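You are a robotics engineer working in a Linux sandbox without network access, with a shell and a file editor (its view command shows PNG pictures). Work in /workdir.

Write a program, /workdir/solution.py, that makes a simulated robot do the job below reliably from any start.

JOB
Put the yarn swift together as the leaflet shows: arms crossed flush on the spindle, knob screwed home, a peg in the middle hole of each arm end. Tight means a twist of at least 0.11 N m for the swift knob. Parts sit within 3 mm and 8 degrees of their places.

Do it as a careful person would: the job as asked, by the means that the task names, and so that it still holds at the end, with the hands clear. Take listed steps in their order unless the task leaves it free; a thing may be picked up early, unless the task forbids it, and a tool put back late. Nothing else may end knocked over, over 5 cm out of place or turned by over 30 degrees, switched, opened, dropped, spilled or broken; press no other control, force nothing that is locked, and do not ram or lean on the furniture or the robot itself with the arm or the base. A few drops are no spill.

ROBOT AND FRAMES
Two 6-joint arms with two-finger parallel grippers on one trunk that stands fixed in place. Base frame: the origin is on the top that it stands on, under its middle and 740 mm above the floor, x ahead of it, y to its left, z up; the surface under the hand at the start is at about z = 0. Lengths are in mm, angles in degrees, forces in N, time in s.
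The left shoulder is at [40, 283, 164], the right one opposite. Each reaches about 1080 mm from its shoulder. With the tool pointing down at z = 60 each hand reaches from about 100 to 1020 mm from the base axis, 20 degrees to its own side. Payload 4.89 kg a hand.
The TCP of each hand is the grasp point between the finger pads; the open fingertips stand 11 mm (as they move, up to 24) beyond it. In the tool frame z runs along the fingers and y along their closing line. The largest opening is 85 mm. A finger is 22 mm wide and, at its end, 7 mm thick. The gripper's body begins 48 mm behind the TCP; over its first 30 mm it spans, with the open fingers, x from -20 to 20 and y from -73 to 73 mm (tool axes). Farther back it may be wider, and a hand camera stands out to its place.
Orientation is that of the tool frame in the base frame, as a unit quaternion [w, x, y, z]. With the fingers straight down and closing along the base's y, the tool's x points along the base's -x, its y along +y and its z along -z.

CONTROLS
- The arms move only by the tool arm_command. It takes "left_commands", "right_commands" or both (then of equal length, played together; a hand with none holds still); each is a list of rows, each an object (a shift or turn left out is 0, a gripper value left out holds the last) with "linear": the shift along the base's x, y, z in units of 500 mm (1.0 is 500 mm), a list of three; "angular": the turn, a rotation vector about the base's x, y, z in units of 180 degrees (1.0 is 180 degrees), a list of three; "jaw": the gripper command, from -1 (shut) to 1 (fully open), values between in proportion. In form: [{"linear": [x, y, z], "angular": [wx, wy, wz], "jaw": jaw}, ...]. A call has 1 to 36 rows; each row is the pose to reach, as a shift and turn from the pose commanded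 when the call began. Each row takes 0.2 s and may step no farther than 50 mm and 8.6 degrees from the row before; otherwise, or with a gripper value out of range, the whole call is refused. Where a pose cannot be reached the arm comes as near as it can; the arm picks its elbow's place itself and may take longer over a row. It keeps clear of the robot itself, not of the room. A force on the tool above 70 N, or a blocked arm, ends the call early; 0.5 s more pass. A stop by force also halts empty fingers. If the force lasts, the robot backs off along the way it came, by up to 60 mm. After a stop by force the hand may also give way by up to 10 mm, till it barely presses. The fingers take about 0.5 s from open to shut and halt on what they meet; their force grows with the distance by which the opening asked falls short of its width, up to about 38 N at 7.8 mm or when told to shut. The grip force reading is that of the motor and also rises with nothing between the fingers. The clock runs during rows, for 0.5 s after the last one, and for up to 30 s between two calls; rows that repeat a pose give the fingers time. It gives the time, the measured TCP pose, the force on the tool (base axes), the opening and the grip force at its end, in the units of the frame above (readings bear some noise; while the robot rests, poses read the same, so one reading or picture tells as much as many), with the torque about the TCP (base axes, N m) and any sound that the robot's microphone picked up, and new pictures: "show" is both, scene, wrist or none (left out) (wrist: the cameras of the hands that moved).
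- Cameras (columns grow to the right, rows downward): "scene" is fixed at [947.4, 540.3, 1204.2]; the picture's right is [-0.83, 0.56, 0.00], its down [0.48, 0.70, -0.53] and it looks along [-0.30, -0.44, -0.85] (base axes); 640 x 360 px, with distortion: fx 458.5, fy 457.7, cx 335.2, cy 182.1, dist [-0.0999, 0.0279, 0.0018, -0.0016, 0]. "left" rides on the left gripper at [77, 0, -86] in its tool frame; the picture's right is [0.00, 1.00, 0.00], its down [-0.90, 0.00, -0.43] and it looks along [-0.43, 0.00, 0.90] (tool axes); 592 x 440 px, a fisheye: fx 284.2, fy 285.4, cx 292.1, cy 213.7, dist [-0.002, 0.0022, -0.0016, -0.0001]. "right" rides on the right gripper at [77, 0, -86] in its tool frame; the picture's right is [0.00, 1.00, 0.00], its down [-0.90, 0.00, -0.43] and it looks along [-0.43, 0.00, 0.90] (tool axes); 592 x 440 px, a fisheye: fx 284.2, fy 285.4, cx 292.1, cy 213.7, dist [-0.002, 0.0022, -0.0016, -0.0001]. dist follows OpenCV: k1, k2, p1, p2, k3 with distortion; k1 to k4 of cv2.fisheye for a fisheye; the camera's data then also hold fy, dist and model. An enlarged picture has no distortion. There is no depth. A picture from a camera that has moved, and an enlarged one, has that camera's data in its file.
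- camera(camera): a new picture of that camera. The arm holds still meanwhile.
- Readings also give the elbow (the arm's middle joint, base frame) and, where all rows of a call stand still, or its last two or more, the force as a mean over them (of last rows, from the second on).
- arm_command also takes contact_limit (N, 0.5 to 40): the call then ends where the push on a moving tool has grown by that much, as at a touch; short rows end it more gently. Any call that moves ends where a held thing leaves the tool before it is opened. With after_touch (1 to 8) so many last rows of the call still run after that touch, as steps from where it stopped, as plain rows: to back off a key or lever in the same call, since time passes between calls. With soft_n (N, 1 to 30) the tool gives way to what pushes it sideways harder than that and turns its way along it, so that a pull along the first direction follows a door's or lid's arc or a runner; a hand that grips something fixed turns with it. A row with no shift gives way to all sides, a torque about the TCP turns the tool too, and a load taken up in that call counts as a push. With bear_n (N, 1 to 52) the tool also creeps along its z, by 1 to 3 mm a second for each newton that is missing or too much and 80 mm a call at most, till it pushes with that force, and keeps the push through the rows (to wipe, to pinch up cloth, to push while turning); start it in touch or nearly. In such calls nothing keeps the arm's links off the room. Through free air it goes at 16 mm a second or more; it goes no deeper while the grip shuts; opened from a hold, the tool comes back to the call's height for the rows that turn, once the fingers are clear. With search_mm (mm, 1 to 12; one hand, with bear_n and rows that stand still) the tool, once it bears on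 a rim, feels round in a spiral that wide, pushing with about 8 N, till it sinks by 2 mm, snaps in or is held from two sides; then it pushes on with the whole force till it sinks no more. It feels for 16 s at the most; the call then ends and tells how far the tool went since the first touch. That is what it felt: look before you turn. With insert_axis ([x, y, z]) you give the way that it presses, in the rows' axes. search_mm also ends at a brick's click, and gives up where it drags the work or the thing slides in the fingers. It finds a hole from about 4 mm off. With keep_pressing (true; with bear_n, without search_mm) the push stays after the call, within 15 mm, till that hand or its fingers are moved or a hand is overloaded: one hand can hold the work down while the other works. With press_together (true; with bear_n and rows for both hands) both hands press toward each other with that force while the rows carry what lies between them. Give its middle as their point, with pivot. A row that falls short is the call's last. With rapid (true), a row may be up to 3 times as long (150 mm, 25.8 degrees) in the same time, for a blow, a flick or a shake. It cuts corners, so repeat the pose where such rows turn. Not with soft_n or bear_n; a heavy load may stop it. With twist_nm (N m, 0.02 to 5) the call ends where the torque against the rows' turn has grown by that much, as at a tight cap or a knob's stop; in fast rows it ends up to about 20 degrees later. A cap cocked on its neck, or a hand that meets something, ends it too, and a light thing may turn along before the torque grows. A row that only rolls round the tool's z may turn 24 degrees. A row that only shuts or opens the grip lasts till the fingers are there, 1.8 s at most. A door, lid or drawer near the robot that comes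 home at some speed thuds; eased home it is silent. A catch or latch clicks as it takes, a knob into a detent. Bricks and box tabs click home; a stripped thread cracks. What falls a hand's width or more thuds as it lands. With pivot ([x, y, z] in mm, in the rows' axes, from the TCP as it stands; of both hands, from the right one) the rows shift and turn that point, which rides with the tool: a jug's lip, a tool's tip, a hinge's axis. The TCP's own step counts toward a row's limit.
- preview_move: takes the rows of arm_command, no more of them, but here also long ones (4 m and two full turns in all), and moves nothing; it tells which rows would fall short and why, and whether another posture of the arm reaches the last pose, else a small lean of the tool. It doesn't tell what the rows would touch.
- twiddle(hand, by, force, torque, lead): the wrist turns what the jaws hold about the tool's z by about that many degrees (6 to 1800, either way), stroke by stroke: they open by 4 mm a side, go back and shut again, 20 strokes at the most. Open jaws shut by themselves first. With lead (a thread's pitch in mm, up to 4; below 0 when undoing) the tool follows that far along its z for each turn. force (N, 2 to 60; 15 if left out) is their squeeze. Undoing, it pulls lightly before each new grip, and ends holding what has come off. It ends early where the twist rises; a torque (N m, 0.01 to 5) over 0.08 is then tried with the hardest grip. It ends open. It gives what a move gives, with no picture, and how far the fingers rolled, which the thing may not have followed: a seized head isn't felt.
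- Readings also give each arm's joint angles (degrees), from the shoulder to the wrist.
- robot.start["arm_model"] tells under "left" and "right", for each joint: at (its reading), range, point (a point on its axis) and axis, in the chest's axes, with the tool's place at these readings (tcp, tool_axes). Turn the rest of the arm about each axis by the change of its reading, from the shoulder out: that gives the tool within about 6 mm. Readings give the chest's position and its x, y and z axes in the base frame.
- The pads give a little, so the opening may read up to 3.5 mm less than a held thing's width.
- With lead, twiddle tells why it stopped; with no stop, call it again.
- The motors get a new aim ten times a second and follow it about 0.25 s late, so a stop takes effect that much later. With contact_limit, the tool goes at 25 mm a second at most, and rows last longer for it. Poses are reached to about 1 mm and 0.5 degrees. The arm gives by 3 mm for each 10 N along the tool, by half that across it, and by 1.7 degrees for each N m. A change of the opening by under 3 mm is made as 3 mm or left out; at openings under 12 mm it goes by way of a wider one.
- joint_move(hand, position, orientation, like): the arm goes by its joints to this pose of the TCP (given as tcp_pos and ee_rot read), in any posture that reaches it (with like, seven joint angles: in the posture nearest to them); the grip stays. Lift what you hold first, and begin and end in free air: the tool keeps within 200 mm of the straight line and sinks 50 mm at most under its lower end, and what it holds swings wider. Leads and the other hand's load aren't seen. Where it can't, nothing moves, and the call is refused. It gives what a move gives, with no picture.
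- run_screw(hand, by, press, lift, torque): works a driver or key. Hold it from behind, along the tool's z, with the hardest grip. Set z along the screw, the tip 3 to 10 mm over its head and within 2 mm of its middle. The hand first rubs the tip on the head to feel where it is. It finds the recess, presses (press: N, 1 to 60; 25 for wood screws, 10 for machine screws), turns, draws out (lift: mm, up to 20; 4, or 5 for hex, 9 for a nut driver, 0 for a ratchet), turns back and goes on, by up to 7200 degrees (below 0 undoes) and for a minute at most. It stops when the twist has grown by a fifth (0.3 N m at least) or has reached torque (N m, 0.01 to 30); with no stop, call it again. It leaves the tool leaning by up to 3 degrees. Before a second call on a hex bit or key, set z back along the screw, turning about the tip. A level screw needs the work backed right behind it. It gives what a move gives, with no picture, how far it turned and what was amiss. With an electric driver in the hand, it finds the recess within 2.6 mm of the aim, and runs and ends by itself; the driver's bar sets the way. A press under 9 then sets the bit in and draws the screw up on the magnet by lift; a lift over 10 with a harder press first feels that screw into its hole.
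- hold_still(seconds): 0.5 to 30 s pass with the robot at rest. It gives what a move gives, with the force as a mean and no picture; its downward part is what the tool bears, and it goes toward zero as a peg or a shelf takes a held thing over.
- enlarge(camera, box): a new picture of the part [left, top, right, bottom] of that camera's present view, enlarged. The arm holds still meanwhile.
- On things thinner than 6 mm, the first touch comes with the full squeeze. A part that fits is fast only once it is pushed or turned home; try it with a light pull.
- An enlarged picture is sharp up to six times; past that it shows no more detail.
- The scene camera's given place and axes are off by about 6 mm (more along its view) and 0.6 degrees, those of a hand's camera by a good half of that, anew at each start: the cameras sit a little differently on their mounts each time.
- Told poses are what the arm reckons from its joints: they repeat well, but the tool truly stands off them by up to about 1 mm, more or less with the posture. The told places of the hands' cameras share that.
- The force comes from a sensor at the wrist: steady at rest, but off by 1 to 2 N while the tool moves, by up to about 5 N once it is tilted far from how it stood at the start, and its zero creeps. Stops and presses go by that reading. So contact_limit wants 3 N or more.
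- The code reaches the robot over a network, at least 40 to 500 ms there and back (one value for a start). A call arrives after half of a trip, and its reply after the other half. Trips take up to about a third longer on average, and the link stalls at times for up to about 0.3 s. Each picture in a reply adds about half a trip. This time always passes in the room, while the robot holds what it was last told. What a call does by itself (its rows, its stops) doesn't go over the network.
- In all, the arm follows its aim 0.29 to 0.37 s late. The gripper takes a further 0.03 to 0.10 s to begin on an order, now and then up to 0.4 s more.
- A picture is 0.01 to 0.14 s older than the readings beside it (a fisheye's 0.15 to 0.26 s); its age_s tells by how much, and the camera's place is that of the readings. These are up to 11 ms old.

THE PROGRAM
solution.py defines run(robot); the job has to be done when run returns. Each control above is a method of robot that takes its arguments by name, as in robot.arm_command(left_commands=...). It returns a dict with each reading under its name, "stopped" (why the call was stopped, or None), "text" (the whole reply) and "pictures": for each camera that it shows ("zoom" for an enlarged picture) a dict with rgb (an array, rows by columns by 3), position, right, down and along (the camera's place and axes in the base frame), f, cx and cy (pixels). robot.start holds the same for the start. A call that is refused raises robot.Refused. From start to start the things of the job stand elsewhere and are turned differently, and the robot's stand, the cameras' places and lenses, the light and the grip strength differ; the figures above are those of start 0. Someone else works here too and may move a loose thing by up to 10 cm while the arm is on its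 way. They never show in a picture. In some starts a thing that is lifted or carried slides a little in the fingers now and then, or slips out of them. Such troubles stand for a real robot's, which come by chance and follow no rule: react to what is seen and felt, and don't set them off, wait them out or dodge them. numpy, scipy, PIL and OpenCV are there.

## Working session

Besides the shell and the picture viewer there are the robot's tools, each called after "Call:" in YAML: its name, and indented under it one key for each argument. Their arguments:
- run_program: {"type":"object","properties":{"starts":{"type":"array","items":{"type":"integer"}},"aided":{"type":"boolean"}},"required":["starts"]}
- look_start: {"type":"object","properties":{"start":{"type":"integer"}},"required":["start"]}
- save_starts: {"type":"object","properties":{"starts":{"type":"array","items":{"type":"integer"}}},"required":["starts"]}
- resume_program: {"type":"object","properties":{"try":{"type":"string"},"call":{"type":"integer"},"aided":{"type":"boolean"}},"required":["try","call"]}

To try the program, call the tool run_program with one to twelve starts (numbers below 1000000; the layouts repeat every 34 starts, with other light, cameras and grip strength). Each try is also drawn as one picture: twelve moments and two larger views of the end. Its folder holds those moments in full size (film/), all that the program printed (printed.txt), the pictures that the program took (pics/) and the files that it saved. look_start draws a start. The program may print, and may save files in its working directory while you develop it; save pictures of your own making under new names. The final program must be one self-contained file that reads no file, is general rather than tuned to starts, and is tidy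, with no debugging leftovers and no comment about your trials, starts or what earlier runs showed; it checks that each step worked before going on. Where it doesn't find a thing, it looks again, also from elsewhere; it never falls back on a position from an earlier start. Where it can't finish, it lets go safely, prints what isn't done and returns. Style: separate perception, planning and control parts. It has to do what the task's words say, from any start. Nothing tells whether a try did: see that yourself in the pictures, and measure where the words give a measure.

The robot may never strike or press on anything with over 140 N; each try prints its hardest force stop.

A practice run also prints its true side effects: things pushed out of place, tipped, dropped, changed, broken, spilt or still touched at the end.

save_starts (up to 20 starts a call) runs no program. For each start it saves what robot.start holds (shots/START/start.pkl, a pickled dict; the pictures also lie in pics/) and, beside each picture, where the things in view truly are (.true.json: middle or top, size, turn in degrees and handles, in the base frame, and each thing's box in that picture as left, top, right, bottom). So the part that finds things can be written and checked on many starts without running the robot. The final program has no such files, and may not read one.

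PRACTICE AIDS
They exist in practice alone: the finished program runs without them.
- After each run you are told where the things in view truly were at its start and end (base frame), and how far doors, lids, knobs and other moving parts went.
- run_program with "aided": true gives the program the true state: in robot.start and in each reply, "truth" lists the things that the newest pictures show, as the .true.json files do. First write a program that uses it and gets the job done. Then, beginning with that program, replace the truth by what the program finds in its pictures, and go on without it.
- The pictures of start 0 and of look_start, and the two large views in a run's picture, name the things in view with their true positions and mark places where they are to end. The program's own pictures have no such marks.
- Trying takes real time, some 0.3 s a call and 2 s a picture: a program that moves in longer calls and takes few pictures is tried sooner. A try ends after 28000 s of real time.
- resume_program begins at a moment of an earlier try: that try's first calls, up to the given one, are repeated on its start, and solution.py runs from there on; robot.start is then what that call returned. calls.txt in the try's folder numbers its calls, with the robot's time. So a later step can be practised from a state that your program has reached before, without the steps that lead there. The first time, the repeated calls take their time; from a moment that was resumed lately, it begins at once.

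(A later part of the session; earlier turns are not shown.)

```bash
cd /workdir && sed -n 1,340p src/d_ctl.py
```

```text
# ======================================================================================
# Control: the hands, the skills and the job
# ======================================================================================

GIVE = 0.3               # mm that the arm yields for each N
PARK = (330, 245, 650)   # places of the left hand; those of the right hand mirror them
LOOKOUTS = [[(465, 235, 400), (465, 50, 400)], [(580, 260, 370), (510, 60, 370)]]
RUN_DOWN_TORQUE = 0.07   # N m at which the knob counts as run down
TIGHT_TORQUE = 0.175     # steady twist that is aimed at
LEAST_TORQUE = 0.135     # steady twist that will do where the fingers slip first
STOP_TORQUE = 0.24       # a single reading this high means that the knob has met its stop
LEAFLET_PLAY = 28.0      # a leaflet that the arms have nudged farther than this is pushed back
ORDER = [PALE_ARM, DARK_ARM, KNOB, PEG, PEG, PEG, PEG]
CROSS_PLAY = 6.0         # arms that stand farther than this from over the feet are turned back
TRIES = 16               # at each part
SEARCHES = 4             # of the whole table, before a part counts as lost


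class Hand:
    """One arm with its gripper and camera. All moves are reckoned from the pose that it reads."""

    def __init__(self, robot, side, readings):
        self.robot, self.side, self.readings = robot, side, readings
        chest = pose(readings["chest position"], np.transpose(readings["chest axes"]))
        self.linkage = Linkage(robot.start["arm_model"][side], chest)
        self.lens = robot.start["pictures"][side]
        self.camera_seat = inv(self.pose) @ camera_pose(self.lens)
        self.mount = np.eye(4)
        self.mirror = np.array([1, 1 if side == "left" else -1, 1])
        self.neighbour, self.barred, self.put_downs = None, [], 0
        self.load = self.grip = None

    def read(self, name):
        return np.array(self.readings[f"{self.side}_{name}"], float)

    @property
    def pose(self):
        return pose(self.read("tcp_pos"), Rotation.from_quat(np.roll(self.read("ee_rot"), -1)).as_matrix())

    @property
    def joints(self):
        return self.read("joint angles")[self.linkage.used]

    @property
    def opening(self):
        return float(self.read("width"))

    @property
    def force(self):
        return self.read("mean force" if f"{self.side}_mean force" in self.readings else "contact_force")

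    @property
    def twist(self):
        return self.read("ft_torque")[2]

    def post(self, place):
        return pose(np.multiply(place, self.mirror), TOOL_DOWN)

    def send(self, poses, opening=None, **guards):
        """Run one call of poses; true if one of the given guards ended it."""
        steps = [difference(frame, self.pose) for frame in poses]
        rows = [{"linear": list(step[:3] / 500), "angular": list(step[3:] / 180)} for step in steps]
        if opening is not None:
            rows = [dict(row, jaw=float(np.clip(opening / 42.5 - 1, -1, 1))) for row in rows]
        before = self.opening
        reply = self.robot.arm_command(**{f"{self.side}_commands": rows}, **guards)
        self.readings.update(reply)
        if self.load:
            self.load.pose = self.pose @ self.grip
            if self.opening < min(before, self.load.shape.width) - 6 and self.opening < 10:
                name, self.load = self.load.shape.name, None
                raise Setback(f"the {name} slipped out of the fingers")
        if reply["stopped"] and not guards.keys() & {"contact_limit", "twist_nm", "bear_n"}:
            raise Setback(f"the {self.side} arm was stopped: {reply['stopped']}")
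        return bool(reply["stopped"])

    def follow(self, poses, opening=None, **guards):
        """Go through the poses and come to rest at the last; true if a guard stopped the hand."""
        while poses:
            turns = [norm(difference(frame, self.pose)[3:]) for frame in poses[:34]]
            count = next((i for i, angle in enumerate(turns) if angle > 150), len(turns))
            part, poses = poses[:count], poses[count:]
            if self.send(part + part[-1:] * (0 if poses else 2), opening, **guards):
                return True
            gap = difference(part[-1], self.pose)
            if norm(gap[:3]) > 7 or norm(gap[3:]) > 4:
                self.barred.append((part + poses)[-1])
                raise Setback(f"the {self.side} arm fell short of its aim")
            poses = line(self.pose, poses[0], 45, 8.2) + poses[1:] if poses else []
        return False

    def move(self, tool, stride=20.0, **guards):
        return self.follow(line(self.pose, tool, stride), **guards)

    def set_jaws(self, opening):
        self.send([self.pose] * 3, opening)

    def take(self, part, width, opening=0.0):
        """Shut the jaws on a part of this width."""
        self.set_jaws(opening)
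        if not width - 4.5 < self.opening < width + 2.5:
            found = self.opening
            self.set_jaws(max(width, found) + 10)
            raise Setback(f"the jaws shut to {found:.0f} mm on the {part.shape.name}")
        grip = inv(self.pose) @ part.pose
        self.load, self.grip = part, shifted(grip, -LEFT * carry(grip, part.shape.middle)[1] * (part.shape is not PEG))

    def let_go(self):
        self.load = None
        self.set_jaws(self.opening + 11)

    def bear(self, force, travel=0.0, search=None):
        """Creep straight down, about this far, till the hand bears this force; with a search
        width, feel round for a hole as well."""
        options = {"search_mm": search} if search else {}
        for rows in (int(travel / 3) + 9, 9, 9):
            self.send([self.pose] * min(rows, 36), bear_n=force, insert_axis=list(-UP), **options)
            if search or self.read("contact_force")[2] > 0.8 * force - 0.8:
                return

    def press(self, travel, force, free):
        """Push straight down in small steps till the hand bears this force more than in free air
        or has gone this far."""
        start = self.pose
        for _ in range(int(travel / 2) + 4):
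            missing, left = force - (self.force - free)[2], travel - (start[2, 3] - self.pose[2, 3])
            if missing < 0.6 or left < 0.3:
                break
            self.send([shifted(self.pose, -UP * np.clip(min(missing * GIVE * 1.2, left), 0.5, 3.2))] * 3)

    def ease_off(self, free):
        """Lift the hand till it hardly bears on anything."""
        for _ in range(3):
            push = self.force[2] - free[2]
            if push > 1.5:
                self.send([shifted(self.pose, UP * min((push - 0.5) * GIVE, 5))] * 3)

    def turn_about(self, pivot, angle, stride, lead=0.0, **guards):
        """Turn about a vertical line, rising by the lead for each turn; true if a guard stopped it."""
        count = int(abs(angle) / stride) + 1
        return self.follow([motion(np.r_[0, 0, lead * part / 360, 0, 0, part], pivot) @ self.pose
                            for part in np.linspace(0, angle, count + 1)[1:]], **guards)

    def look(self, target=None, radius=0.0):
        """A wide view, or an enlarged one of the ball of this radius round the target."""
        if target is None:
            picture = self.robot.camera(camera=self.side)["pictures"][self.side]
        else:
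            wide = View(self.lens, self.pose @ self.camera_seat @ self.mount)
            half = int(np.clip(np.arctan(radius / norm(target - wide.eye)) * wide.focal[0], 40, 190))
            column, row = np.clip(wide.project(target), half, wide.size - half).astype(int).tolist()
            box = [column - half, row - half, column + half, row + half]
            picture = self.robot.enlarge(camera=self.side, box=box)["pictures"]["zoom"]
        riders = [Body(gripper_shape(self.opening), self.pose)] + ([self.load] if self.load else [])
        return View(picture, camera_pose(picture) @ self.mount, riders)


class Job:
    """The assembly: what is known of the table, and the steps that change it."""

    def __init__(self, robot):
        readings = dict(robot.start)
        self.robot = robot
        self.hands = [Hand(robot, side, readings) for side in ("left", "right")]
        for hand, other in zip(self.hands, self.hands[::-1]):
            hand.neighbour = np.vstack(other.linkage.limbs(other.linkage.solve(other.post(PARK))))
        self.hand = self.hands[1]
        self.chart = self.stand = self.leaflet = self.leaflet_home = None
        self.placed, self.loose, self.boards = [], [], []
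        self.last_seen, self.handled, self.vain_searches = {}, None, 0

    # ---- what stands on the table --------------------------------------------------

    @property
    def swift(self):
        return [self.stand] + self.placed if self.stand else []

    def things(self, but=None):
        everything = self.swift + self.loose + self.boards + [self.leaflet]
        return [body for body in everything if body not in (None, but, self.hand.load)]

    def hand_choice(self, shape=None):
        """The cost of working with each hand; with a shape, that of reaching its seat as well. A hand
        that keeps putting the part down gives way to the other."""
        costs = {hand: 8.0 * (hand is not self.hand) + 100.0 * shortfall(2, hand.put_downs) for hand in self.hands}
        if shape:
            seats = free_seats(shape, self.stand, self.placed)[:4]
            for hand in self.hands:
                places = [carry(seat.pose, shape.middle + 15 * UP) for _, seat in seats]
                costs[hand] += min([reach_cost(hand, place, self.things()) for place in places] + [OUT_OF_REACH])
        return costs

    def level_swift(self):
        level = pose(self.stand.position * [1, 1, 0]) @ spin(heading(self.stand.pose))
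        move_all(self.swift, level @ inv(self.stand.pose))

    def fit_swift(self, bodies, views, window):
        """Fit the swift or a part of it. The arms spin freely, so that their cross may have turned."""
        slack = (12, 12, 0.5, 0.15, 0.15, 5)
        match = fit(bodies, views, self.things(), slack, window)
        if len(bodies) > 1 and match.outline < 0.85:
            for group in (self.placed, [self.stand]):
                fit(group, views, self.things(), (0.01, 0.01, 0.01, 0.01, 0.01, 8), 2 * window)
            match = fit(bodies, views, self.things(), slack, 3)
        return match

    def refit_swift(self, views, bodies=None, window=6):
        """Fit the swift, or some bodies of it, anew; the rest goes along. True if it is there."""
        self.level_swift()
        bodies = bodies or self.swift
        before = {body: body.pose for body in self.swift}
        there = believable(self.fit_swift(bodies, views, window))
        move_all([body for body in self.swift if body not in bodies], bodies[0].pose @ inv(before[bodies[0]]))
        for body in () if there else self.swift:
            body.pose = before[body]
        return there

    def locate_swift(self):
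        frame = self.chart.stand()
        if frame is None:
            raise Setback("the stand is not in sight")
        self.stand = self.stand or Body(STAND, frame)
        frame = frame @ spin(90 * round(wrapped(heading(self.stand.pose) - heading(frame)) / 90))
        move_all(self.swift, frame @ inv(self.stand.pose))
        if self.placed:
            turned = self.chart.cross_heading(self.stand, ARMS[:len(self.placed)]) - heading(self.placed[0].pose)
            move_all(self.placed, frame @ spin(wrapped(turned, 180)) @ inv(frame))
            fit(self.placed, self.chart.views, [self.stand], (0.01, 0.01, 0.01, 0.01, 0.01, 8), 12)
            fit([self.stand], self.chart.views, self.placed, (0.01, 0.01, 0.01, 0.01, 0.01, 8), 12)
        self.fit_swift(self.swift, self.chart.views, 12)
        self.level_swift()

    def survey(self, hand, lookouts):
        """Look over the table from two places and note where everything is. Small parts that are
        out of sight from there are kept in mind."""
        self.employ(hand)
        views = []
        for tool in sorted(map(hand.post, lookouts), key=lambda tool: norm(tool[:3, 3] - hand.pose[:3, 3])):
            self.travel(tool)
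            views.append(hand.look())
        self.chart = Chart(views)
        self.leaflet = self.chart.leaflet() or self.leaflet
        if self.leaflet and self.leaflet_home is None:
            self.leaflet_home = self.leaflet.pose
        unseen = [body for body in self.loose if body.shape not in ARMS and body is not self.handled
                  and not all(view.commands(body.middle + 12 * circle(6)) for view in views)]
        self.boards, self.loose = self.chart.boards(), []
        self.locate_swift()
        settled = [body.shape for body in self.placed + [hand.load] if body]
        arms = [arm for arm in (self.chart.arm(shape) for shape in ARMS if shape not in settled) if arm]
        arms = [arm for arm in arms
                if fit([arm], views, self.swift, (15, 15, 12, 0.1, 4, 5), 14, arm.pose[:3, :3]).outline > 0.3]
        pegs = [Body(PEG, seat.pose) for _, seat in free_seats(PEG, self.stand, self.placed)]
        pegs = [peg for peg in pegs if min(self.chart.head_sightings(peg), default=False)]
        self.loose = arms + pegs + self.chart.red_parts(self.swift + pegs + [self.leaflet] * bool(self.leaflet))
        self.loose += [body for body in unseen if all(norm(body.middle - other.middle) > 25 for other in self.loose)]
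        self.last_seen.update({body.shape: body.position for body in self.loose})

    def calibrate(self, hand):
        """Find how this hand's camera sits, by looking at the stand from several sides."""
        for attempt in range(4):
            hand.mount = np.eye(4)
            try:
                self.survey(hand, LOOKOUTS[attempt % 2])
            except Setback as trouble:
                print(trouble)
                continue
            views = []
            for angle, back, height in ((0, 45, 215), (80, 30, 215), (-80, 30, 215), (0, 0, 125)):
                self.travel(pose(self.stand.position) @ spin(angle) @ pose((back, 0, height), TOOL_DOWN))
                views.append(hand.look(self.stand.position + 22 * UP, 125))
            mount, spread = mount_correction(views, self.stand)
            if spread < 1.5:
                hand.mount = mount
                return True
        raise Setback(f"the {hand.side} camera could not be set by the stand")

    def inspect(self, part):
        """Look at a part closely from two sides; gives the views if they show how it lies."""
        hand, tools = plan_views(part.middle, self.hand_choice(), self.things())
        self.employ(hand)
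        views = []
        for tool in sorted(tools, key=lambda tool: norm(tool[:3, 3] - hand.pose[:3, 3])):
            self.travel(tool)
            views.append(hand.look(part.cloud.mean(axis=0), {KNOB: 36, PEG: 65}.get(part.shape, 135)))
        return views if identify(part, views, self.chart.views, self.things(but=part)) else None

    def find(self, shape, attempt):
        """The next part of this shape and the close views that show how it lies, or None twice."""
        side = self.last_seen.get(shape, 0 * UP)[1]
        hands = sorted(self.hands, key=lambda hand: -hand.mirror[1] * side - 120 * (hand is self.hand))
        for hand, lookouts in product(hands, LOOKOUTS[::-1] if attempt % 2 else LOOKOUTS):
            self.survey(hand, lookouts)
            parts = sorted((body for body in self.loose if body.shape is shape),
                           key=lambda body: norm(body.position - self.stand.position))
            for part in np.roll(parts, -(attempt // 5)):
                views = self.inspect(part)
                if views:
                    return part, views
        return None, None

    # ---- moving about --------------------------------------------------------------

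    def travel(self, tool, opening=None):
        hand = self.hand
        hand.follow(route(hand, tool, self.things(), 25.0 if hand.load else 40.0), opening)

    def employ(self, hand):
        """Make this the working hand; the other waits high up at its own side."""
        if hand is not self.hand:
            self.travel(self.hand.post(PARK))
            self.hand = hand

    # ---- skills --------------------------------------------------------------------

    def track(self, part, window):
        """Look at a part that lies before the hand and note where it is now."""
        view = self.hand.look(part.middle - part.axis * 25 * (part.shape is PEG), 32 if part.shape is KNOB else 58)
        if not (self.refit_swift([view], window=window) if part in self.placed
                else believable_in([view], part, self.things(but=part), (10, 10, 0.8, 1.5, 1.5, 4), window)):
            raise Setback(f"the {part.shape.name} is no longer where it was")

    def pick(self, part, grasp):
        hold, hand = inv(part.pose) @ grasp.tool, grasp.hand
        self.employ(hand)
        self.travel(backed(grasp.tool, HOVER), grasp.opening)
        self.track(part, 10)
        tool = part.pose @ hold
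        hand.move(backed(tool, HOVER - 12))
        if hand.move(backed(tool, 3), stride=5, contact_limit=7):
            raise Setback(f"the fingers met something on their way to the {part.shape.name}")
        self.track(part, 6)
        hand.move(pose(carry(part.pose, hold[:3, 3]), tool[:3, :3]))
        hand.take(part, grasp.width)
        if self.leaflet:
            self.leaflet.pose = nudged(self.leaflet, hand)

    def drag(self, part, hand, tool, way):
```

```bash
cd /workdir && sed -n 341,660p src/d_ctl.py
```

```text
        """Draw a part into the open in short strokes, with the shut fingers on top of it."""
        offset = tool[:3, 3] - part.middle
        self.employ(hand)
        hand.set_jaws(0)
        self.travel(backed(tool, HOVER))
        for _ in range(4):
            self.track(part, 10)
            tool = pose(part.middle + offset, tool[:3, :3])
            hand.move(shifted(tool, 4 * UP), stride=5, contact_limit=5)
            hand.bear(4.0, 4.0)
            hand.send(line(hand.pose, shifted(hand.pose, way * STROKE), 2.0), bear_n=4.0, insert_axis=list(-UP))
            hand.move(shifted(hand.pose, 16 * UP), stride=3)
            part.pose = shifted(part.pose, way * STROKE * 0.75)
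        hand.move(backed(hand.pose, HOVER), opening=45)

    def turn_cross(self, angles):
        """Turn the arms on the spindle by the first of these angles that there is room for."""
        arms, around = self.placed[:2], self.loose + [self.leaflet] * bool(self.leaflet)
        angles = [angle for angle in angles if arms and sweeps_clear(self.stand, arms, angle, around)]
        if not angles:
            raise Setback("the arms cannot be turned")
        grasp = plan_grasp(arms[-1], self.hand_choice(), [], self.things(but=arms[-1]))
        if grasp is None:
            raise Setback("there is no room to take hold of the arms")
        self.pick(arms[-1], grasp)
        self.hand.load = None
        try:
            clockwise, anticlockwise = self.hand.linkage.roll_room(self.hand.joints)
            self.hand.turn_about(self.stand.position, np.clip(angles[0], 7 - clockwise, anticlockwise - 7), 4.0,
                                 contact_limit=8)
        finally:
            self.hand.let_go()
        self.hand.move(backed(self.hand.pose, HOVER), stride=10)
        self.survey(self.hand, LOOKOUTS[0])

    def make_room(self, part, attempt):
        """Get a hemmed-in or unseen part into the open: draw it out, or turn the arms away from over it."""
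        drag = part and plan_drag(part, self.hand_choice(), self.things(but=part))
        if drag and (attempt % 4 < 3 or not self.placed):
            self.drag(part, *drag)
        else:
            self.turn_cross((35, -35, 20, -20))

    def lift(self):
        hand = self.hand
        way = hand.load.axis if hand.load.axis[2] > 0.8 else -hand.pose[:3, 2]
        if hand.move(shifted(hand.pose, 22 * way), stride=5, contact_limit=14):
            raise Setback(f"the {hand.load.shape.name} is caught")

    def watch_load(self, views):
        """Note how the load sits in the fingers now."""
        hand, part = self.hand, self.hand.load
        axes, around = hand.pose[:3, :3], self.things()
        if not believable_in(views, part, around, (6, 1, 2, 1, 6, 1), 5, axes=axes):
            pads = carry(hand.pose, UP * 12)
            guesses = [motion(np.r_[axes @ (0, 0, slide), axes[:, 1] * pitch], pads) @ part.pose
                       for pitch, slide in product((0, -12, 12, -25, 25), (0, 8))]
            if not best_guess(part, guesses, views, around, (12, 1, 8, 1, 15, 1), 14, axes):
                part.pose = hand.pose @ hand.grip
                raise Setback(f"the {part.shape.name} is not seen in the fingers")
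        hand.grip = inv(hand.pose) @ part.pose

    def look_at_load(self):
        """Views of the load and of what lies under it; an arm's slope shows best in a wide one."""
        hand, part = self.hand, self.hand.load
        views = [hand.look(carry(part.pose, UP * 45 * (part.shape is PEG)), {KNOB: 48, PEG: 62}.get(part.shape, 70))]
        if part.shape in ARMS:
            views.append(hand.look())
        self.watch_load(views)
        return views

    def put_down(self):
        """Set the load down on a free patch, turned so that it comes to lie better."""
        hand = self.hand
        hand.put_downs += 1
        tool = plan_rest(hand, self.hand_choice(hand.load.shape), self.chart, self.things())
        self.travel(shifted(tool, 16 * UP))
        if not hand.move(shifted(tool, 3 * UP), stride=3, contact_limit=6):
            free = hand.force
            hand.press(3.0, 2.5, free)
        hand.let_go()
        hand.move(backed(hand.pose, 45), stride=6)

    def align(self, seat, twist):
        """Bring the load to just above its seat, by views that show both."""
        hand, part = self.hand, self.hand.load
        for allowed in (np.inf, np.inf, 4.0, 3.0, 2.5):
            if not self.refit_swift(self.look_at_load(), [seat.base] if part.shape is PEG else None, 8):
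                raise Setback("the swift is no longer where it was")
            aim = shifted(seat.pose @ spin(twist), UP * (seat.entry + 4.5))
            error = difference(aim, part.pose)
            if norm(error[:2]) < 0.7 and abs(error[2]) < 2.5 and norm(error[3:]) < 0.7:
                return
            if norm(error[:2]) > allowed:
                raise Setback(f"the {part.shape.name} does not come to stand over its seat")
            if norm(error[:2]) > 4:
                hand.move(shifted(aim @ inv(hand.grip), UP * max(0, -error[2])))
            hand.move(aim @ inv(hand.grip), stride=8)

    def drive(self, seat, force):
        """Press the load into its seat, feeling round where it catches; true if it went all the way."""
        hand = self.hand
        for search in (None, 2.0, 3.0):
            hand.bear(force, 0 if search else seat.miss(hand.load)[1] + 6 * (hand.load.shape is PEG), search)
            if seat.miss(hand.load)[1] < 1.6:
                return True
        return False

    def insert(self, force):
        """Carry the load to a free seat and press it in."""
        hand, shape = self.hand, self.hand.load.shape
        for attempt in range(3):
            self.look_at_load()
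            seat = plan_mount(hand, free_seats(shape, self.stand, self.placed), self.things())
            self.travel(shifted(seat.pose, UP * (seat.entry + (28 if shape is DARK_ARM else 18))) @ inv(hand.grip))
            if self.refit_swift([hand.look()], window=14):
                break
            self.survey(hand, LOOKOUTS[attempt % 2])
        for twist in (0, 0, 1, -1):
            self.align(seat, twist)
            free = hand.force
            if self.drive(seat, force):
                return seat, free
            if hand.move(shifted(hand.pose, UP * (seat.entry + 5 - seat.miss(hand.load)[1])), stride=4, contact_limit=25):
                break
        raise Setback(f"the {shape.name} does not go in")

    def regrip_knob(self, knob, angle, opening):
        """Let go of the knob on the spindle, turn the wrist back and take hold again."""
        hand = self.hand
        hand.let_go()
        hand.turn_about(knob.position, angle, 7.5)
        self.track(knob, 4)
        hand.move(tool_at(knob.middle, hand.pose[:3, 1], -UP, 5.5, KNOB.width))
        free = hand.force, hand.twist
        hand.take(knob, KNOB.width, opening)
        return free

    def run_down(self, free):
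        """Run the knob down with a light grip, which slips before the thread is harmed. Gives the
        force and the twist that the hand reads when it is free."""
        hand, knob = self.hand, self.hand.load
        light, slack, halts = KNOB.width - 2.5, hand.twist, 0
        hand.set_jaws(light)
        for _ in range(14):
            hand.press(1.5, 2.5, free)
            room = hand.linkage.roll_room(hand.joints)[0] - 7
            halted = hand.turn_about(knob.position, -room, 7.5, THREAD_PITCH, twist_nm=RUN_DOWN_TORQUE)
            halted = halted or hand.twist - slack > RUN_DOWN_TORQUE
            onward, back = hand.linkage.roll_room(hand.joints)
            free, slack = self.regrip_knob(knob, shortfall(onward, 100) if halted else back - 7, light)
            if halted and knob.position[2] < KNOB_HOME + 1.5:
                return free, slack
            halts = halts + 1 if halted else 0
            if halts == 3:
                hand.set_jaws(0)
                hand.turn_about(knob.position, hand.linkage.roll_room(hand.joints)[1] - 7, 5.0, THREAD_PITCH)
                raise Setback("the knob binds before it is home")
        raise Setback("the knob does not run down the thread")

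    def tighten(self, free, slack):
        """Turn the knob on in small steps with the full grip, till the twist is high enough."""
        hand, knob = self.hand, self.hand.load
        hand.set_jaws(0)
        hand.press(3.0, 7.0, free)
        readings, steady = [0.0, 0.0], [0.0]
        while readings[-1] < STOP_TORQUE and steady[-1] < TIGHT_TORQUE and len(steady) < 45:
            hand.turn_about(knob.position, -1.6, 2.0)
            readings.append(hand.twist - slack)
            steady.append(np.median(readings[-3:]))
            if len(steady) > 10 and steady[-10] > LEAST_TORQUE:
                break
        hand.ease_off(free)
        if readings[-1] < STOP_TORQUE and max(steady) < LEAST_TORQUE:
            raise Setback("the knob is not tight")

    def seat_under(self, part):
        """The seat that a part has already entered, if any."""
        for _, seat in free_seats(part.shape, self.stand, self.placed):
            aside, above, tilt = seat.miss(part)
            if aside < 4.5 and above < max(seat.entry - 2, 1.5) and tilt < 28:
                angle = heading(inv(seat.pose) @ part.pose)
                if part.shape not in ARMS:
                    return seat._replace(offset=seat.offset @ spin(angle))
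                if abs(angle) < (8 if part.shape is PALE_ARM else 90):
                    return seat
        return None

    def accept(self, part, seat, views):
        """Check in the views that a part sits home; if so it counts as placed from now on."""
        if not self.refit_swift(views, [seat.base] if part.shape is PEG else None):
            return False
        home = shifted(seat.pose, UP * (KNOB_HOME - KNOB_START) * (part.shape is KNOB))
        seated = believable_in(views, part, self.things(but=part), (0.2, 0.2, 4, 2, 2, 5), 5, prior=home)
        gap = difference(part.pose, home)
        high, tilt = (1.1, 4) if part.shape is PEG else (1.5, 2)
        if not (seated and norm(gap[:2]) < 1.5 and -1.6 < gap[2] < high and angle_between(part.axis, UP) < tilt):
            return False
        part.pose = motion(gap * [1, 1, 0, 0, 0, 1], home[:3, 3]) @ home
        self.loose = [body for body in self.loose if body is not part]
        self.placed.append(part)
        for hand in self.hands:
            hand.put_downs = 0
        return True

    def mount(self, shape, attempt):
        """One try at the next part; true if it ends up in its place."""
        if self.hand.load:
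            raise Setback("the hand is not free")
        part, views = self.find(shape, attempt)
        self.handled, self.vain_searches = part, 0 if part else self.vain_searches + 1
        if part is None:
            print(f"No {shape.name} is in sight.")
            return self.make_room(None, attempt)
        seat = self.seat_under(part)
        if seat and shape is not KNOB and self.accept(part, seat, views):
            return True
        grasp = plan_grasp(part, self.hand_choice(), free_seats(shape, self.stand, self.placed), self.things(but=part))
        if grasp is None:
            return self.make_room(part, attempt)
        self.pick(part, grasp)
        hand, force = self.hand, {KNOB: 4.0, PEG: min(10.0 + attempt, 15.0)}.get(shape, 7.0)
        if seat:
            free = hand.force
            if shape is not KNOB:
                hand.move(shifted(seat.pose, UP * seat.miss(part)[1]) @ inv(hand.grip), stride=2)
                self.drive(seat, force)
        else:
            self.lift()
            if not grasp.direct:
                self.look_at_load()
                self.put_down()
                return False
            seat, free = self.insert(force)
        if shape is KNOB:
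            self.tighten(*self.run_down(free))
        hand.ease_off(free)
        hand.let_go()
        hand.move(backed(hand.pose, 25 if shape is PEG else 45), stride=10)
        view = hand.look(carry(part.pose, UP * 45 * (shape is PEG)), {KNOB: 50, PEG: 62}.get(shape, 120))
        if not (self.accept(part, seat, [view]) or self.accept(part, seat, self.inspect(part) or [view])):
            raise Setback(f"the {shape.name} does not sit home")
        return True

    def free_hand(self, put_down):
        """Get rid of the load without a fall, in the given way, and draw the hand back."""
        hand = self.hand
        if hand.load and not self.seat_under(hand.load):
            put_down()
        if hand.load or hand.opening < 12:
            hand.let_go()
        if hand.pose[2, 3] < 170:
            hand.move(backed(hand.pose, 45), stride=8)

    def lower_load(self):
        hand = self.hand
        hand.move(shifted(hand.pose, -UP * hand.load.cloud[:, 2].min()), stride=5, contact_limit=5)

    def straighten_leaflet(self):
        """The shoulders pass close by the leaflet; push it back if they have shifted it much."""
        for _ in range(2):
            if not self.leaflet or leaflet_drift(self.leaflet, self.leaflet_home)[0] < LEAFLET_PLAY:
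                return
            hand, first, last = plan_push(self.leaflet, self.leaflet_home, self.hand_choice(), self.things(but=self.leaflet))
            self.employ(hand)
            hand.set_jaws(0)
            self.travel(backed(first, HOVER))
            if not hand.move(first, stride=5, contact_limit=6):
                hand.move(last, stride=4, contact_limit=15)
                hand.move(first, stride=8)
            hand.move(backed(hand.pose, HOVER), opening=45)
            self.survey(hand, LOOKOUTS[0])

    def review(self):
        """Look the table over. A peg that is not seen in its hole has to be seen to again."""
        self.survey(self.hand, LOOKOUTS[0])
        self.placed = [part for part in self.placed if part.shape is not PEG or all(self.chart.head_sightings(part))]
        self.straighten_leaflet()
        askew = wrapped(heading(self.placed[0].pose) - heading(self.stand.pose), 90)
        if len(self.placed) == len(ORDER) and abs(askew) > CROSS_PLAY:
            self.turn_cross((-askew, 90 * np.sign(askew) - askew))

    # ---- the job -------------------------------------------------------------------

    def attempt(self, step, *arguments):
        """Run a step and give its result; after a setback, get the hand free and give None."""
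        remedies = [partial(self.free_hand, way) for way in [self.put_down] * 3 + [self.lower_load]]
        for action in [partial(step, *arguments)] + remedies:
            try:
                return action()
            except (Setback, self.robot.Refused) as trouble:
                print(f"Setback: {trouble}")
        return None

    def assemble(self):
        """Mount the missing parts in their order, till all are in place or one will not go."""
        for _ in range(2 * len(ORDER)):
            if len(self.placed) == len(ORDER):
                return
            shape = ORDER[len(self.placed)]
            if not any(self.attempt(self.mount, shape, attempt) for attempt in range(TRIES) if self.vain_searches < SEARCHES):
                return
            if shape is KNOB or len(self.placed) == len(ORDER):
                self.attempt(self.review)

    def perform(self):
        if all(self.attempt(self.calibrate, hand) for hand in self.hands):
            self.assemble()
        self.attempt(self.travel, self.hand.post(PARK))


def run(robot):
    job = Job(robot)
    job.perform()
    missing = [shape.name for shape in ORDER[len(job.placed):]]
    print("Not done: " + ", ".join(missing) if missing else "The swift is put together.")
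```

```bash
cd /workdir && cat src/b_see.py
```

```text
# ======================================================================================
# Perception: pictures, fitting models to them, finding things on the table
# ======================================================================================

def camera_pose(picture):
    axes = np.column_stack([picture["right"], picture["down"], picture["along"]])
    return pose(picture["position"], Rotation.from_matrix(axes).as_matrix())


def ramp(values, zero, one):
    return np.clip((values - zero) / (one - zero), 0, 1)


def sample(image, pixels):
    """The image's values at these pixels, which come as rows of points."""
    pixels = pixels.astype(np.float32)
    return cv2.remap(image, pixels[..., 0], pixels[..., 1], cv2.INTER_LINEAR, borderMode=cv2.BORDER_REPLICATE)


class View:
    """A picture with its camera's pose and the bodies that ride in front of that camera."""

    def __init__(self, picture, frame, riders=()):
        self.picture, self.pose, self.riders = picture, frame, list(riders)
        self.fisheye = picture.get("model") == "fisheye"
        self.focal = np.array([picture["f"], picture.get("fy", picture["f"])])
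        self.centre = np.array([picture["cx"], picture["cy"]])
        self.size = np.array(picture["rgb"].shape[1::-1])

    @property
    def eye(self):
        return self.pose[:3, 3]

    def bent(self, angle):
        return angle * np.polyval(np.r_[self.picture["dist"][::-1], 1], angle ** 2)

    def project(self, points):
        local = (points - self.eye) @ self.pose[:3, :3]
        if not self.fisheye:
            return self.centre + self.focal * local[..., :2] / np.maximum(local[..., 2:], 1e-3)
        angle = np.arctan2(norm(local[..., :2], axis=-1, keepdims=True), local[..., 2:])
        return self.centre + self.focal * self.bent(angle) * unit(local[..., :2])

    def rays(self, pixels):
        flat = (pixels - self.centre) / self.focal
        radius = norm(flat, axis=-1, keepdims=True)
        angle = 2 * radius - self.bent(radius) if self.fisheye else np.arctan(radius)
        return np.concatenate([unit(flat) * np.sin(angle), np.cos(angle)], axis=-1) @ self.pose[:3, :3].T

    def shows(self, pixels, margin=5):
        within = np.all((pixels > margin) & (pixels < self.size - 1 - margin), axis=-1)
        return within & (norm(pixels - self.centre, axis=-1) < 290) if self.fisheye else within

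    @cached_property
    def unhidden(self):
        """The pixels that show the room and not the hand or its load."""
        pixels = np.stack(np.meshgrid(np.arange(2, self.size[0], 4), np.arange(2, self.size[1], 4)), axis=-1)
        free = self.shows(pixels, 2).ravel()
        for body in self.riders:
            free &= ~body.meets(self.eye, self.rays(pixels).reshape(-1, 3))
        free = cv2.erode(free.reshape(pixels.shape[:2]).astype(np.float32), np.ones((3, 3)))
        return cv2.resize(free, tuple(map(int, self.size)), interpolation=cv2.INTER_NEAREST)

    def commands(self, points):
        """Whether there is a clear sight of all these points."""
        pixels = self.project(points)[None]
        return np.all(sample(self.unhidden, pixels) * self.shows(pixels))

    @cached_property
    def likeness(self):
        """How well each pixel matches each material's colour, from 0 to 1."""
        smooth = cv2.GaussianBlur(self.picture["rgb"].astype(np.float32) / 255, (0, 0), 0.7)
        hue, saturation, value = cv2.split(cv2.cvtColor(smooth, cv2.COLOR_RGB2HSV))
        hue = (hue + 60) % 360 - 60
        lit = ramp(value, 0.05, 0.11)

        def band(hues, dull, vivid):
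            return ramp(hue, hues[0], hues[1]) * ramp(hue, hues[3], hues[2]) * ramp(saturation, dull, vivid) * lit

        blue = band((178, 194, 232, 255), 0.05, 0.12)
        glare = band((15, 25, 70, 90), 0.02, 0.07) * ramp(value, 0.92, 0.97)
        pale = np.maximum(band((25, 31, 65, 80), 0.14, 0.24), glare)
        brown = band((7, 13, 26, 32), 0.2, 0.35)
        return {PALE: pale, BROWN: brown, RED: band((-40, -22, 8, 14), 0.15, 0.3),
                "wood": np.minimum(pale + brown, 1), "green": band((85, 110, 172, 190), 0.08, 0.16),
                "blue": blue, "white": ramp(saturation, 0.26, 0.17) * ramp(value, 0.2, 0.35) * (1 - blue)}

    @cached_property
    def warm(self):
        return np.dstack([self.likeness[colour] for colour in (PALE, BROWN, RED)])

    @cached_property
    def shades(self):
        return cv2.GaussianBlur(np.sqrt(self.picture["rgb"].astype(np.float32) + 10), (0, 0), 0.9)

    @cached_property
    def grain(self):
        """The slope of the shades that is just more than noise."""
        return max(0.05, 3 * float(np.median(norm(np.gradient(self.shades, axis=1), axis=2))))


# Visible edge samples: place, normal across the line of sight, pixel, pixels per mm along that
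# normal, colour, and whether another colour lies behind.
Sight = namedtuple("Sight", "points normals pixels across colours outline")
Match = namedtuple("Match", "outline edges count")
RAY_STEPS = np.geomspace(0.5, 90, 18)[:, None]
REACH = 12


def body_sight(body, view, others):
    eye = body.local(view.eye)
    edges = body.shape.edges(eye)
    edges = edges[view.shows(view.project(carry(body.pose, edges[:, :3])))]
    first, second, rounding = edges[:, 3:6], edges[:, 6:9], edges[:, 10]
    rays = unit(eye - edges[:, :3])
    facing, bend = (dot(first, rays), dot(second, rays)), dot(first, second)
    resolved = norm(eye - edges[:, :3], axis=1) / view.focal[0] < edges[:, 11]
    contour = facing[0] * facing[1] < 0
    keep = contour | ((np.minimum(*facing) > 0) & (rounding == 0) & (bend < 0.9) & resolved)
    normals = unit(np.cross(np.cross(first, second), rays))
    normals *= np.where(dot(normals, first + second) < 0, -1, 1)[:, None]
    points = edges[:, :3] + rounding[:, None] * normals
    points, normals, rays, contour, colours = (a[keep] for a in (points, normals, rays, contour, edges[:, 9].astype(int)))

    hidden = body.shape.inside(points[:, None] + rays[:, None] * RAY_STEPS).any(axis=1)
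    backed = body.shape.inside((points + 1.5 * normals)[:, None] - rays[:, None] * RAY_STEPS).any(axis=1)
    outline = contour & (colours != METAL) & ~(backed & ((colours != BROWN) | (body.shape is not STAND)))
    points, normals, rays = carry(body.pose, points), normals @ body.pose[:3, :3].T, rays @ body.pose[:3, :3].T
    for other in others:
        hidden |= other.meets(points, rays)
        if other.shape.colours:
            outline &= ~(np.isin(colours, other.shape.colours) & other.meets(points + 1.5 * normals, -rays))
    pixels = view.project(points)
    across = (view.project(points + 0.1 * normals) - pixels) * 10
    return Sight(*(a[~hidden] for a in (points, normals, pixels, across, colours, outline)))


def sight(bodies, view, around):
    everything = list(dict.fromkeys([*bodies, *around, *view.riders]))
    parts = [body_sight(body, view, [other for other in everything if other is not body]) for body in bodies]
    return Sight(*map(np.concatenate, zip(*parts)))


def best_peaks(response, floor, ceiling):
    """For each row of responses: the offset of its best peak from the middle, and whether it has one."""
    inner = response[:, 1:-1]
    offsets = np.arange(inner.shape[1]) - inner.shape[1] // 2
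    peaks = (inner > response[:, :-2]) & (inner >= response[:, 2:]) & (inner > floor)
    merit = peaks * np.minimum(inner, ceiling) * np.exp(-1.5 * (offsets / offsets[-1]) ** 2)
    best, rows = merit.argmax(axis=1), np.arange(len(merit))
    before, top, after = (response[rows, best + k] for k in range(3))
    return offsets[best] + 0.5 * (after - before) / np.maximum(2 * top - before - after, 1e-6), peaks.any(axis=1)


def own_colour(view, seen, offsets):
    """How much the picture looks like each sample's colour at a row of pixel offsets from it."""
    own = np.minimum(seen.colours, RED)[:, None, None]
    return np.take_along_axis(sample(view.warm, seen.pixels[:, None] + offsets), own, axis=2)[..., 0]


def outline_offsets(view, seen, window):
    """How far outside each outline sample the body's colour ends (mm), and where it does so."""
    pitch = np.maximum(window / REACH, 0.4 / norm(seen.across, axis=1))
    line = np.arange(-REACH - 5, REACH + 6)[:, None] * (seen.across * pitch[:, None])[:, None]
    fall = np.array([[1, 2, 3, 3, 0, -3, -3, -2, -1]], np.float32) / 9
    offsets, found = best_peaks(cv2.filter2D(own_colour(view, seen, line), -1, fall)[:, 4:-4], 0.3, 0.7)
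    return offsets * pitch, found & seen.outline


def colour_ends(view, seen):
    """At which samples the body's colour lies just within the outline and not just beyond it."""
    scale = norm(seen.across, axis=1, keepdims=True)
    offsets = scale * [-1.0, -0.4, 0.6, 1.2, 1.8] + [-1.5, -0.5, 1.5, 3.0, 4.0]
    likeness = own_colour(view, seen, offsets[..., None] * unit(seen.across)[:, None])
    return likeness[:, :2].max(axis=1) - likeness[:, 2:].min(axis=1) > 0.4


def shade_lines(view, pixels, across, offsets):
    """The shades at these pixel offsets across an edge, averaged along it."""
    normal = unit(across)[:, None]
    line, tangent = pixels[:, None] + normal * offsets[..., None], normal[..., ::-1] * [1, -1]
    return sum(sample(view.shades, line + tangent * slide) for slide in (-2, 0, 2)) / 3


def edge_offsets(view, seen, window):
    """How far from each edge sample the picture has an edge (mm), and where it has one."""
    scale = norm(seen.across, axis=1)
    pitch = np.maximum(window * scale, 2.0) / REACH
    offsets = np.arange(-REACH - 1, REACH + 2) * pitch[:, None]
    slope = norm(shade_lines(view, seen.pixels, seen.across, offsets + 0.7)
                 - shade_lines(view, seen.pixels, seen.across, offsets - 0.7), axis=2) / 1.4
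    offsets, found = best_peaks(slope, view.grain, 4 * view.grain)
    return offsets * pitch / scale, found


def move_all(bodies, rigid):
    for body in bodies:
        body.pose = rigid @ body.pose


def fit_step(bodies, views, around, finder, window, prior, stiffness):
    """Move the bodies as one toward the edges found within the window."""
    pivot = bodies[0].position
    rows, gaps, spreads = [], [], []
    for view in views:
        seen = sight(bodies, view, around)
        if len(seen.points):
            offsets, found = finder(view, seen, window)
            rows.append(np.c_[seen.normals, np.radians(np.cross(seen.points - pivot, seen.normals))][found])
            gaps.append(offsets[found])
            spreads.append(np.maximum(window / 4, 0.6 / norm(seen.across[found], axis=1)))
    if sum(map(len, gaps)) < 8:
        return
    rows, gaps, spreads = map(np.concatenate, (rows, gaps, spreads))
    strayed = difference(bodies[0].pose, prior)
    step, trust = np.zeros(6), min(1.0, 20 / len(gaps))
    for softness in (3, 2, 1.4, 1, 1):
        weights = trust / np.maximum(spreads, 0.3) ** 2 / (1 + ((gaps - rows @ step) / (softness * spreads)) ** 2) ** 2
        weighted = rows.T * weights
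        step = np.linalg.solve(weighted @ rows + stiffness, weighted @ gaps - stiffness @ strayed)
    move_all(bodies, motion(step, pivot))


def slide_along(arm, views, around, reach):
    """Shift an arm along its length to where its holes and cross edges show best."""
    along, shifts = arm.pose[:3, 0], np.arange(-reach, reach + 0.1, 0.2)
    merit = -0.02 * np.abs(shifts)
    for view in views:
        seen = sight([arm], view, around)
        crossing = np.abs(seen.normals @ along) > 0.4
        if crossing.sum() > 8:
            pixels = view.project(seen.points[crossing] + shifts[:, None, None] * along).reshape(-1, 2)
            slope = 0
            for part in np.array_split(np.arange(len(pixels)), len(pixels) // 30000 + 1):
                pair = shade_lines(view, pixels[part], seen.across[crossing][part % crossing.sum()], np.array([-0.8, 0.8]))
                slope = np.append(slope, norm(pair[:, 1] - pair[:, 0], axis=1) / 1.6)
            merit += np.tanh(slope[1:] / (3 * view.grain)).reshape(len(shifts), -1).sum(axis=1)
    arm.pose = shifted(arm.pose, along * shifts[np.argmax(merit)])


def agreement(bodies, views, around=(), tolerance=0.4):
    """The shares of the outline and of all edges that the pictures bear out."""
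    outline, edges = [[]], [[]]
    for view in views:
        seen = sight(bodies, view, around)
        if len(seen.points):
            outline.append(colour_ends(view, seen)[seen.outline])
            edges.append(edge_offsets(view, seen, tolerance)[1])
    outline, edges = np.concatenate(outline), np.concatenate(edges)
    return Match(outline.sum() / (len(outline) + 3), edges.sum() / (len(edges) + 3), len(edges))


def fit(bodies, views, around, slack, window, axes=AXES, prior=None):
    """Fit bodies, as one rigid thing, to the pictures: first to the outline of their colours,
    then to their edges. Slack tells how far the first body may lie from its prior pose, as a
    step in the given axes; the window tells how far from its present pose it is sought."""
    prior = bodies[0].pose if prior is None else prior
    basis = np.kron(np.eye(2), axes)
    stiffness = basis @ np.diag(1.0 / np.square(slack)) @ basis.T
    reach = window
    while window > 1.2:
        fit_step(bodies, views, around, outline_offsets, window, prior, stiffness)
        window *= 0.65
    if len(bodies) == 1 and bodies[0].shape in ARMS:
        slide_along(bodies[0], views, around, max(reach, 3))
    for window in (0.9, 0.6, 0.4, 0.4):
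        fit_step(bodies, views, around, edge_offsets, window, prior, stiffness)
    return agreement(bodies, views, around)


def believable(match):
    """Clear edges make up for an outline that is lost against a background of the same colour."""
    return match.count > 30 and match.edges > 0.5 and match.outline > (0.3 if match.edges > 0.82 else 0.55)


def merit(match):
    return (match.edges - 0.55) * match.count + 100 * match.outline


def believable_in(views, body, around, slack, window, **options):
    """Fit one body, and leave it where it was unless the pictures bear the fit out."""
    before = body.pose
    if believable(fit([body], views, around, slack, window, **options)):
        return True
    body.pose = before
    return False


def best_guess(body, guesses, views, around, slack, window, axes=AXES):
    """Fit the body from each guessed pose and keep the fit that the pictures bear out best."""
    results = []
    for guess in guesses:
        body.pose = guess
        match = fit([body], views, around, slack, window, axes)
        results.append((merit(match), match, body.pose))
        if len(results) == 1 and believable(match) and min(match.outline, match.edges) > 0.82:
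            break
    _, match, body.pose = max(results, key=lambda result: result[0])
    return believable(match)


def rolled(frame, angle):
    return frame @ pose(rotation=turn(AHEAD * angle))


def identify(part, views, wide_views, around):
    """Find how a roughly known part lies, from two close views. An arm's ends show in the wide ones."""
    if part.shape in ARMS:
        axes, level = part.pose[:3, :3], pose(part.position * [1, 1, 0]) @ spin(heading(part.pose))
        guesses = [rolled(shifted(level, UP * height), roll) for height, roll in product((12, 30, 48), (0, 45, 90))]
        best_guess(part, [part.pose] + guesses, views + wide_views, around, (20, 20, 15, 0.1, 5, 5), 14, axes)
        guesses = [rolled(part.pose, roll) for roll in sorted(range(-180, 180, 15), key=abs)]
        return best_guess(part, guesses, views, around, (8, 5, 5, 8, 2, 2), 5, axes)
    if part.shape is KNOB:
        leans = [0 * AHEAD, 180 * AHEAD] + [axis * tilt for tilt in (20, 44, 90, 140) for axis in circle(10)]
        guesses = [pose(part.middle, turn(lean)) @ pose(-KNOB.middle) for lean in leans]
        return best_guess(part, guesses, views, around, (10, 10, 10, 20, 20, 20), 9)
    leans = [0 * AHEAD] + [part.pose[:3, :3] @ axis * 12 for axis in circle(6)]
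    guesses = [motion(np.r_[0, 0, 0, lean], part.middle) @ part.pose for lean in leans]
    return best_guess(part, guesses, views, around, (20, 20, 20, 12, 12, 12), 9)


def mount_correction(views, stand):
    """How a camera truly sits, from views of the stand: the correction to its told pose, and
    the largest disagreement that is left among the views (mm)."""
    sightings = []
    for view in views:
        seen = Body(STAND, stand.pose)
        if not believable_in([view], seen, (), (15, 15, 10, 2, 2, 5), 16):
            return None, np.inf
        sightings.append(inv(view.pose) @ seen.pose)

    def gaps(values):
        mount, level = pose(values[:3], turn(values[3:6])), pose((*values[6:8], 0)) @ spin(values[8])
        return np.array([difference(view.pose @ mount @ seen, level) for view, seen in zip(views, sightings)])

    def misfit(values):
        return np.r_[(gaps(values) / (0.25, 0.25, 0.4, 0.3, 0.3, 0.1)).ravel(), values[:3] / 5, values[3:6] / 0.6]

    values = least_squares(misfit, np.r_[np.zeros(6), stand.position[:2], heading(stand.pose)]).x
    return pose(values[:3], turn(values[3:6])), norm(gaps(values)[:, :3], axis=1).max()


class Chart:
    """The table seen from straight above, pieced together from wide views."""
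    CELL = 4.0
    GRID = np.stack(np.meshgrid(np.arange(160, 900, CELL), np.arange(-780, 780, CELL), indexing="ij"), axis=-1)

    def __init__(self, views):
        self.views = views
        top = (self.layer("blue", 0) + self.layer("green", 0) > 0.7).astype(np.uint8)
        top = cv2.morphologyEx(top, cv2.MORPH_OPEN, np.ones((5, 5))) > 0
        if top.sum() < 3000:
            raise Setback("the table top is not in sight")
        x, y = np.moveaxis(self.GRID, -1, 0)
        margins = [x - x.min()]
        for outward, along, axis in ((x, y, 0), (y, x, 1), (-y, x, 1)):
            lines = top.sum(axis=axis) > 25
            slope, level = siegelslopes(np.where(top, outward, -np.inf).max(axis=axis)[lines], along.max(axis=axis)[lines])
            margins.append(level + slope * along - outward)
        self.inland = np.maximum(np.min(margins, axis=0), 0).astype(np.float32)

    def layer(self, colour, height, floor=0.0):
        """How much each cell looks like this colour at this height. The floor looks like wood, so
        cells that are seen against it get the given value."""
        points = np.dstack([self.GRID, np.full(self.GRID.shape[:2], height)])
        total = weight = 0
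        for view in self.views:
            pixels = view.project(points)
            seen = sample(view.unhidden, pixels) * view.shows(pixels)
            behind = view.eye + (points - view.eye) * view.eye[2] / (view.eye[2] - height)
            on_table = self.edge_distance(behind) > 0 if height else True
            total, weight = total + seen * np.where(on_table, sample(view.likeness[colour], pixels), floor), weight + seen
        return total / np.maximum(weight, 1e-3)

    def read(self, image, points):
        cells = (points[..., :2] - self.GRID[0, 0]) / self.CELL
        return map_coordinates(image, np.moveaxis(cells, -1, 0), order=1)

    def edge_distance(self, points):
        """How far inside the table's edge these points lie; 0 beyond it."""
        return self.read(self.inland, points)

    def best_place(self, image, pattern, radius, headings):
        """The score and the pose at which a pattern fits an image best. The pattern maps points
        to the region that should be filled and the region that should be empty."""
        span = np.arange(-radius, radius + 1, self.CELL)
        patch = np.stack(np.meshgrid(span, span, [0.0], indexing="ij"), axis=-1)[:, :, 0]
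        best = (-np.inf, None)
        for angle in headings:
            filled, empty = pattern(patch @ turn(UP * angle))
            kernel = (filled / filled.sum() - 0.5 * empty / empty.sum()).astype(np.float32)
            score = cv2.filter2D(image, -1, kernel, borderType=cv2.BORDER_CONSTANT)
            cell = np.unravel_index(score.argmax(), score.shape)
            if score[cell] > best[0]:
                best = (score[cell], pose((*self.GRID[cell], 0)) @ spin(angle))
        return best

    def stand(self):
        def cross(points):
            distance = STAND.distance(points + 11 * UP)
            return distance < -3, (distance > 8) & (distance < 26)

        score, frame = self.best_place(self.layer("wood", 22), cross, 140, range(0, 90, 3))
        return frame if score > 0.62 else None

    def cross_heading(self, stand, shapes):
        """Which way the first of these arms points on the stand, up to half a turn."""
        ends = np.array(list(product(np.r_[-172:-119:8, 120:173:8], (-10, 0, 10), [0])))
        points = np.array([carry(pose(stand.position) @ spin(angle), ends) for angle in range(180)])
        scores = [self.read(self.layer(shape.colours[0], ARM_SEAT + 6), points).mean(axis=1) for shape in shapes]
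        return np.argmax(sum(np.roll(score, 90 * i) for i, score in enumerate(scores)))

    def arm(self, shape):
        def bar(points):
            along, across = np.abs(points[..., 0]), np.abs(points[..., 1])
            ends = (along > 186) & (along < 204) & (across < 14)
            return (along < 176) & (across < 9), ends | ((along < 180) & (across > 24) & (across < 34))

        score, frame, top = max(
            ((*self.best_place(self.layer(shape.colours[0], top, 0.5), bar, 204, range(-90, 90, 3)), top)
             for top in (18, 34, 52)), key=lambda found: found[0])
        return Body(shape, shifted(frame, UP * max(9, top - 7))) if score > 0.5 else None

    def leaflet(self):
        def foot(points):
            x, y = points[..., 0], np.abs(points[..., 1])
            behind = (x > -15) & (x < -1)
            return behind & (y < 210), ((x > 1) & (x < 15) & (y < 210)) | (behind & (y > 214) & (y < 250))

        paper = (self.layer("white", 0) - self.layer("blue", 0)) * (self.GRID[..., 0] < 450)
        score, frame = self.best_place(paper, foot, 252, range(-36, 37, 2))
        return Body(LEAFLET, frame) if score > 0.6 else None

    def boards(self):
        green = (self.layer("green", BOARD_TOP) > 0.45).astype(np.uint8)
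        green = cv2.morphologyEx(cv2.morphologyEx(green, cv2.MORPH_OPEN, np.ones((3, 3))), cv2.MORPH_CLOSE, np.ones((13, 13)))
        boards = []
        for patch in cv2.findContours(green, cv2.RETR_EXTERNAL, cv2.CHAIN_APPROX_SIMPLE)[0]:
            centre, size, angle = cv2.minAreaRect(self.GRID[patch[:, 0, 1], patch[:, 0, 0]].astype(np.float32))
            if min(size) > 60:
                block = Block(UP * BOARD_TOP / 2, np.r_[np.add(size, self.CELL), BOARD_TOP] / 2)
                boards.append(Body(Shape("board", [block]), pose((*centre, 0)) @ spin(angle)))
        return boards

    def colour_at(self, points, colours):
        """For each view, how much each row of points looks like one of these colours."""
        return np.array([sum(sample(view.likeness[colour], view.project(points)) for colour in colours).mean(axis=1)
                         for view in self.views])

    def head_sightings(self, peg):
        """Whether a peg's red head shows, in each view that has a clear sight of its place."""
        head = peg.middle + circle(6) * 4
        return [red > 0.5 for red, view in zip(self.colour_at(head[None], [RED])[:, 0], self.views) if view.commands(head)]

    def red_spots(self):
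        """The middles of red things, found where the views agree, the plainest first."""
        depths = [cv2.distanceTransform(((view.likeness[RED] > 0.5) * view.unhidden).astype(np.uint8), cv2.DIST_L2, 5)
                  for view in self.views]
        spots = []
        for view, depth in zip(self.views, depths):
            depth = cv2.GaussianBlur(depth, (0, 0), 1)
            peaks = np.argwhere((depth == cv2.dilate(depth, np.ones((7, 7)))) & (depth > 1.2))[:, ::-1]
            for ray in view.rays(peaks):
                points = view.eye + np.outer((np.arange(4, 140, 2.0) - view.eye[2]) / min(ray[2], -1e-3), ray)
                radii = [sample(image, other.project(points)[None])[0] * norm(points - other.eye, axis=1) / other.focal[0]
                         for other, image in zip(self.views, depths)]
                merit_along = np.sqrt(np.prod(radii, axis=0)) * (self.edge_distance(points) > 0)
                if merit_along.max() > 4.5:
                    spots.append((merit_along.max(), points[merit_along > 0.9 * merit_along.max()].mean(axis=0)))
        return [point for _, point in sorted(spots, key=lambda spot: -spot[0])]

    def red_part(self, spot):
        """The knob or the peg whose red head is at this spot, if it is either."""
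        ring = np.array([circle(16) * 12.5 @ turn(swing(UP, view.eye - spot)).T + spot for view in self.views])
        if np.diagonal(self.colour_at(ring, [RED])).min() > 0.62:
            return Body(KNOB, pose(spot - KNOB.middle))
        axes = np.vstack([[UP]] + [circle(48) * np.cos(rise) + UP * np.sin(rise)
                                   for rise in np.radians([0, -12, 12, 25, 40, 55, 70, 82])])
        axes = axes[spot[2] - 90 * axes[:, 2] > -8]
        shafts = spot - axes[:, None] * np.arange(14, 78, 6.0)[:, None]
        score = self.colour_at(shafts, [PALE, RED]).mean(axis=0) + 0.15 * (axes[:, 2] == 1)
        for view in self.views:
            aside = unit(np.cross(axes, view.eye - spot))[:, None] * 14
            flanks = view.project(np.concatenate([shafts + aside, shafts - aside], axis=1))
            score -= 0.15 * sample(view.likeness[PALE], flanks).mean(axis=1)
        if score.max() > 0.5:
            return Body(PEG, pose(spot, turn(swing(UP, axes[score.argmax()]))) @ pose(-PEG.middle))
        return None

    def red_parts(self, known):
        """The knob and the pegs that are not among the known bodies."""
        parts = []
        for spot in self.red_spots():
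            taken = [body for body in known + parts if body.shape in (KNOB, PEG, LEAFLET)]
            explained = all(any(body.meets(view.eye, unit(spot - view.eye)[None])[0] for body in taken)
                            for view in self.views)
            if not explained and all(body.distance(spot) > 5 for body in taken):
                part = self.red_part(spot)
                parts += [part] if part else []
        return parts
```

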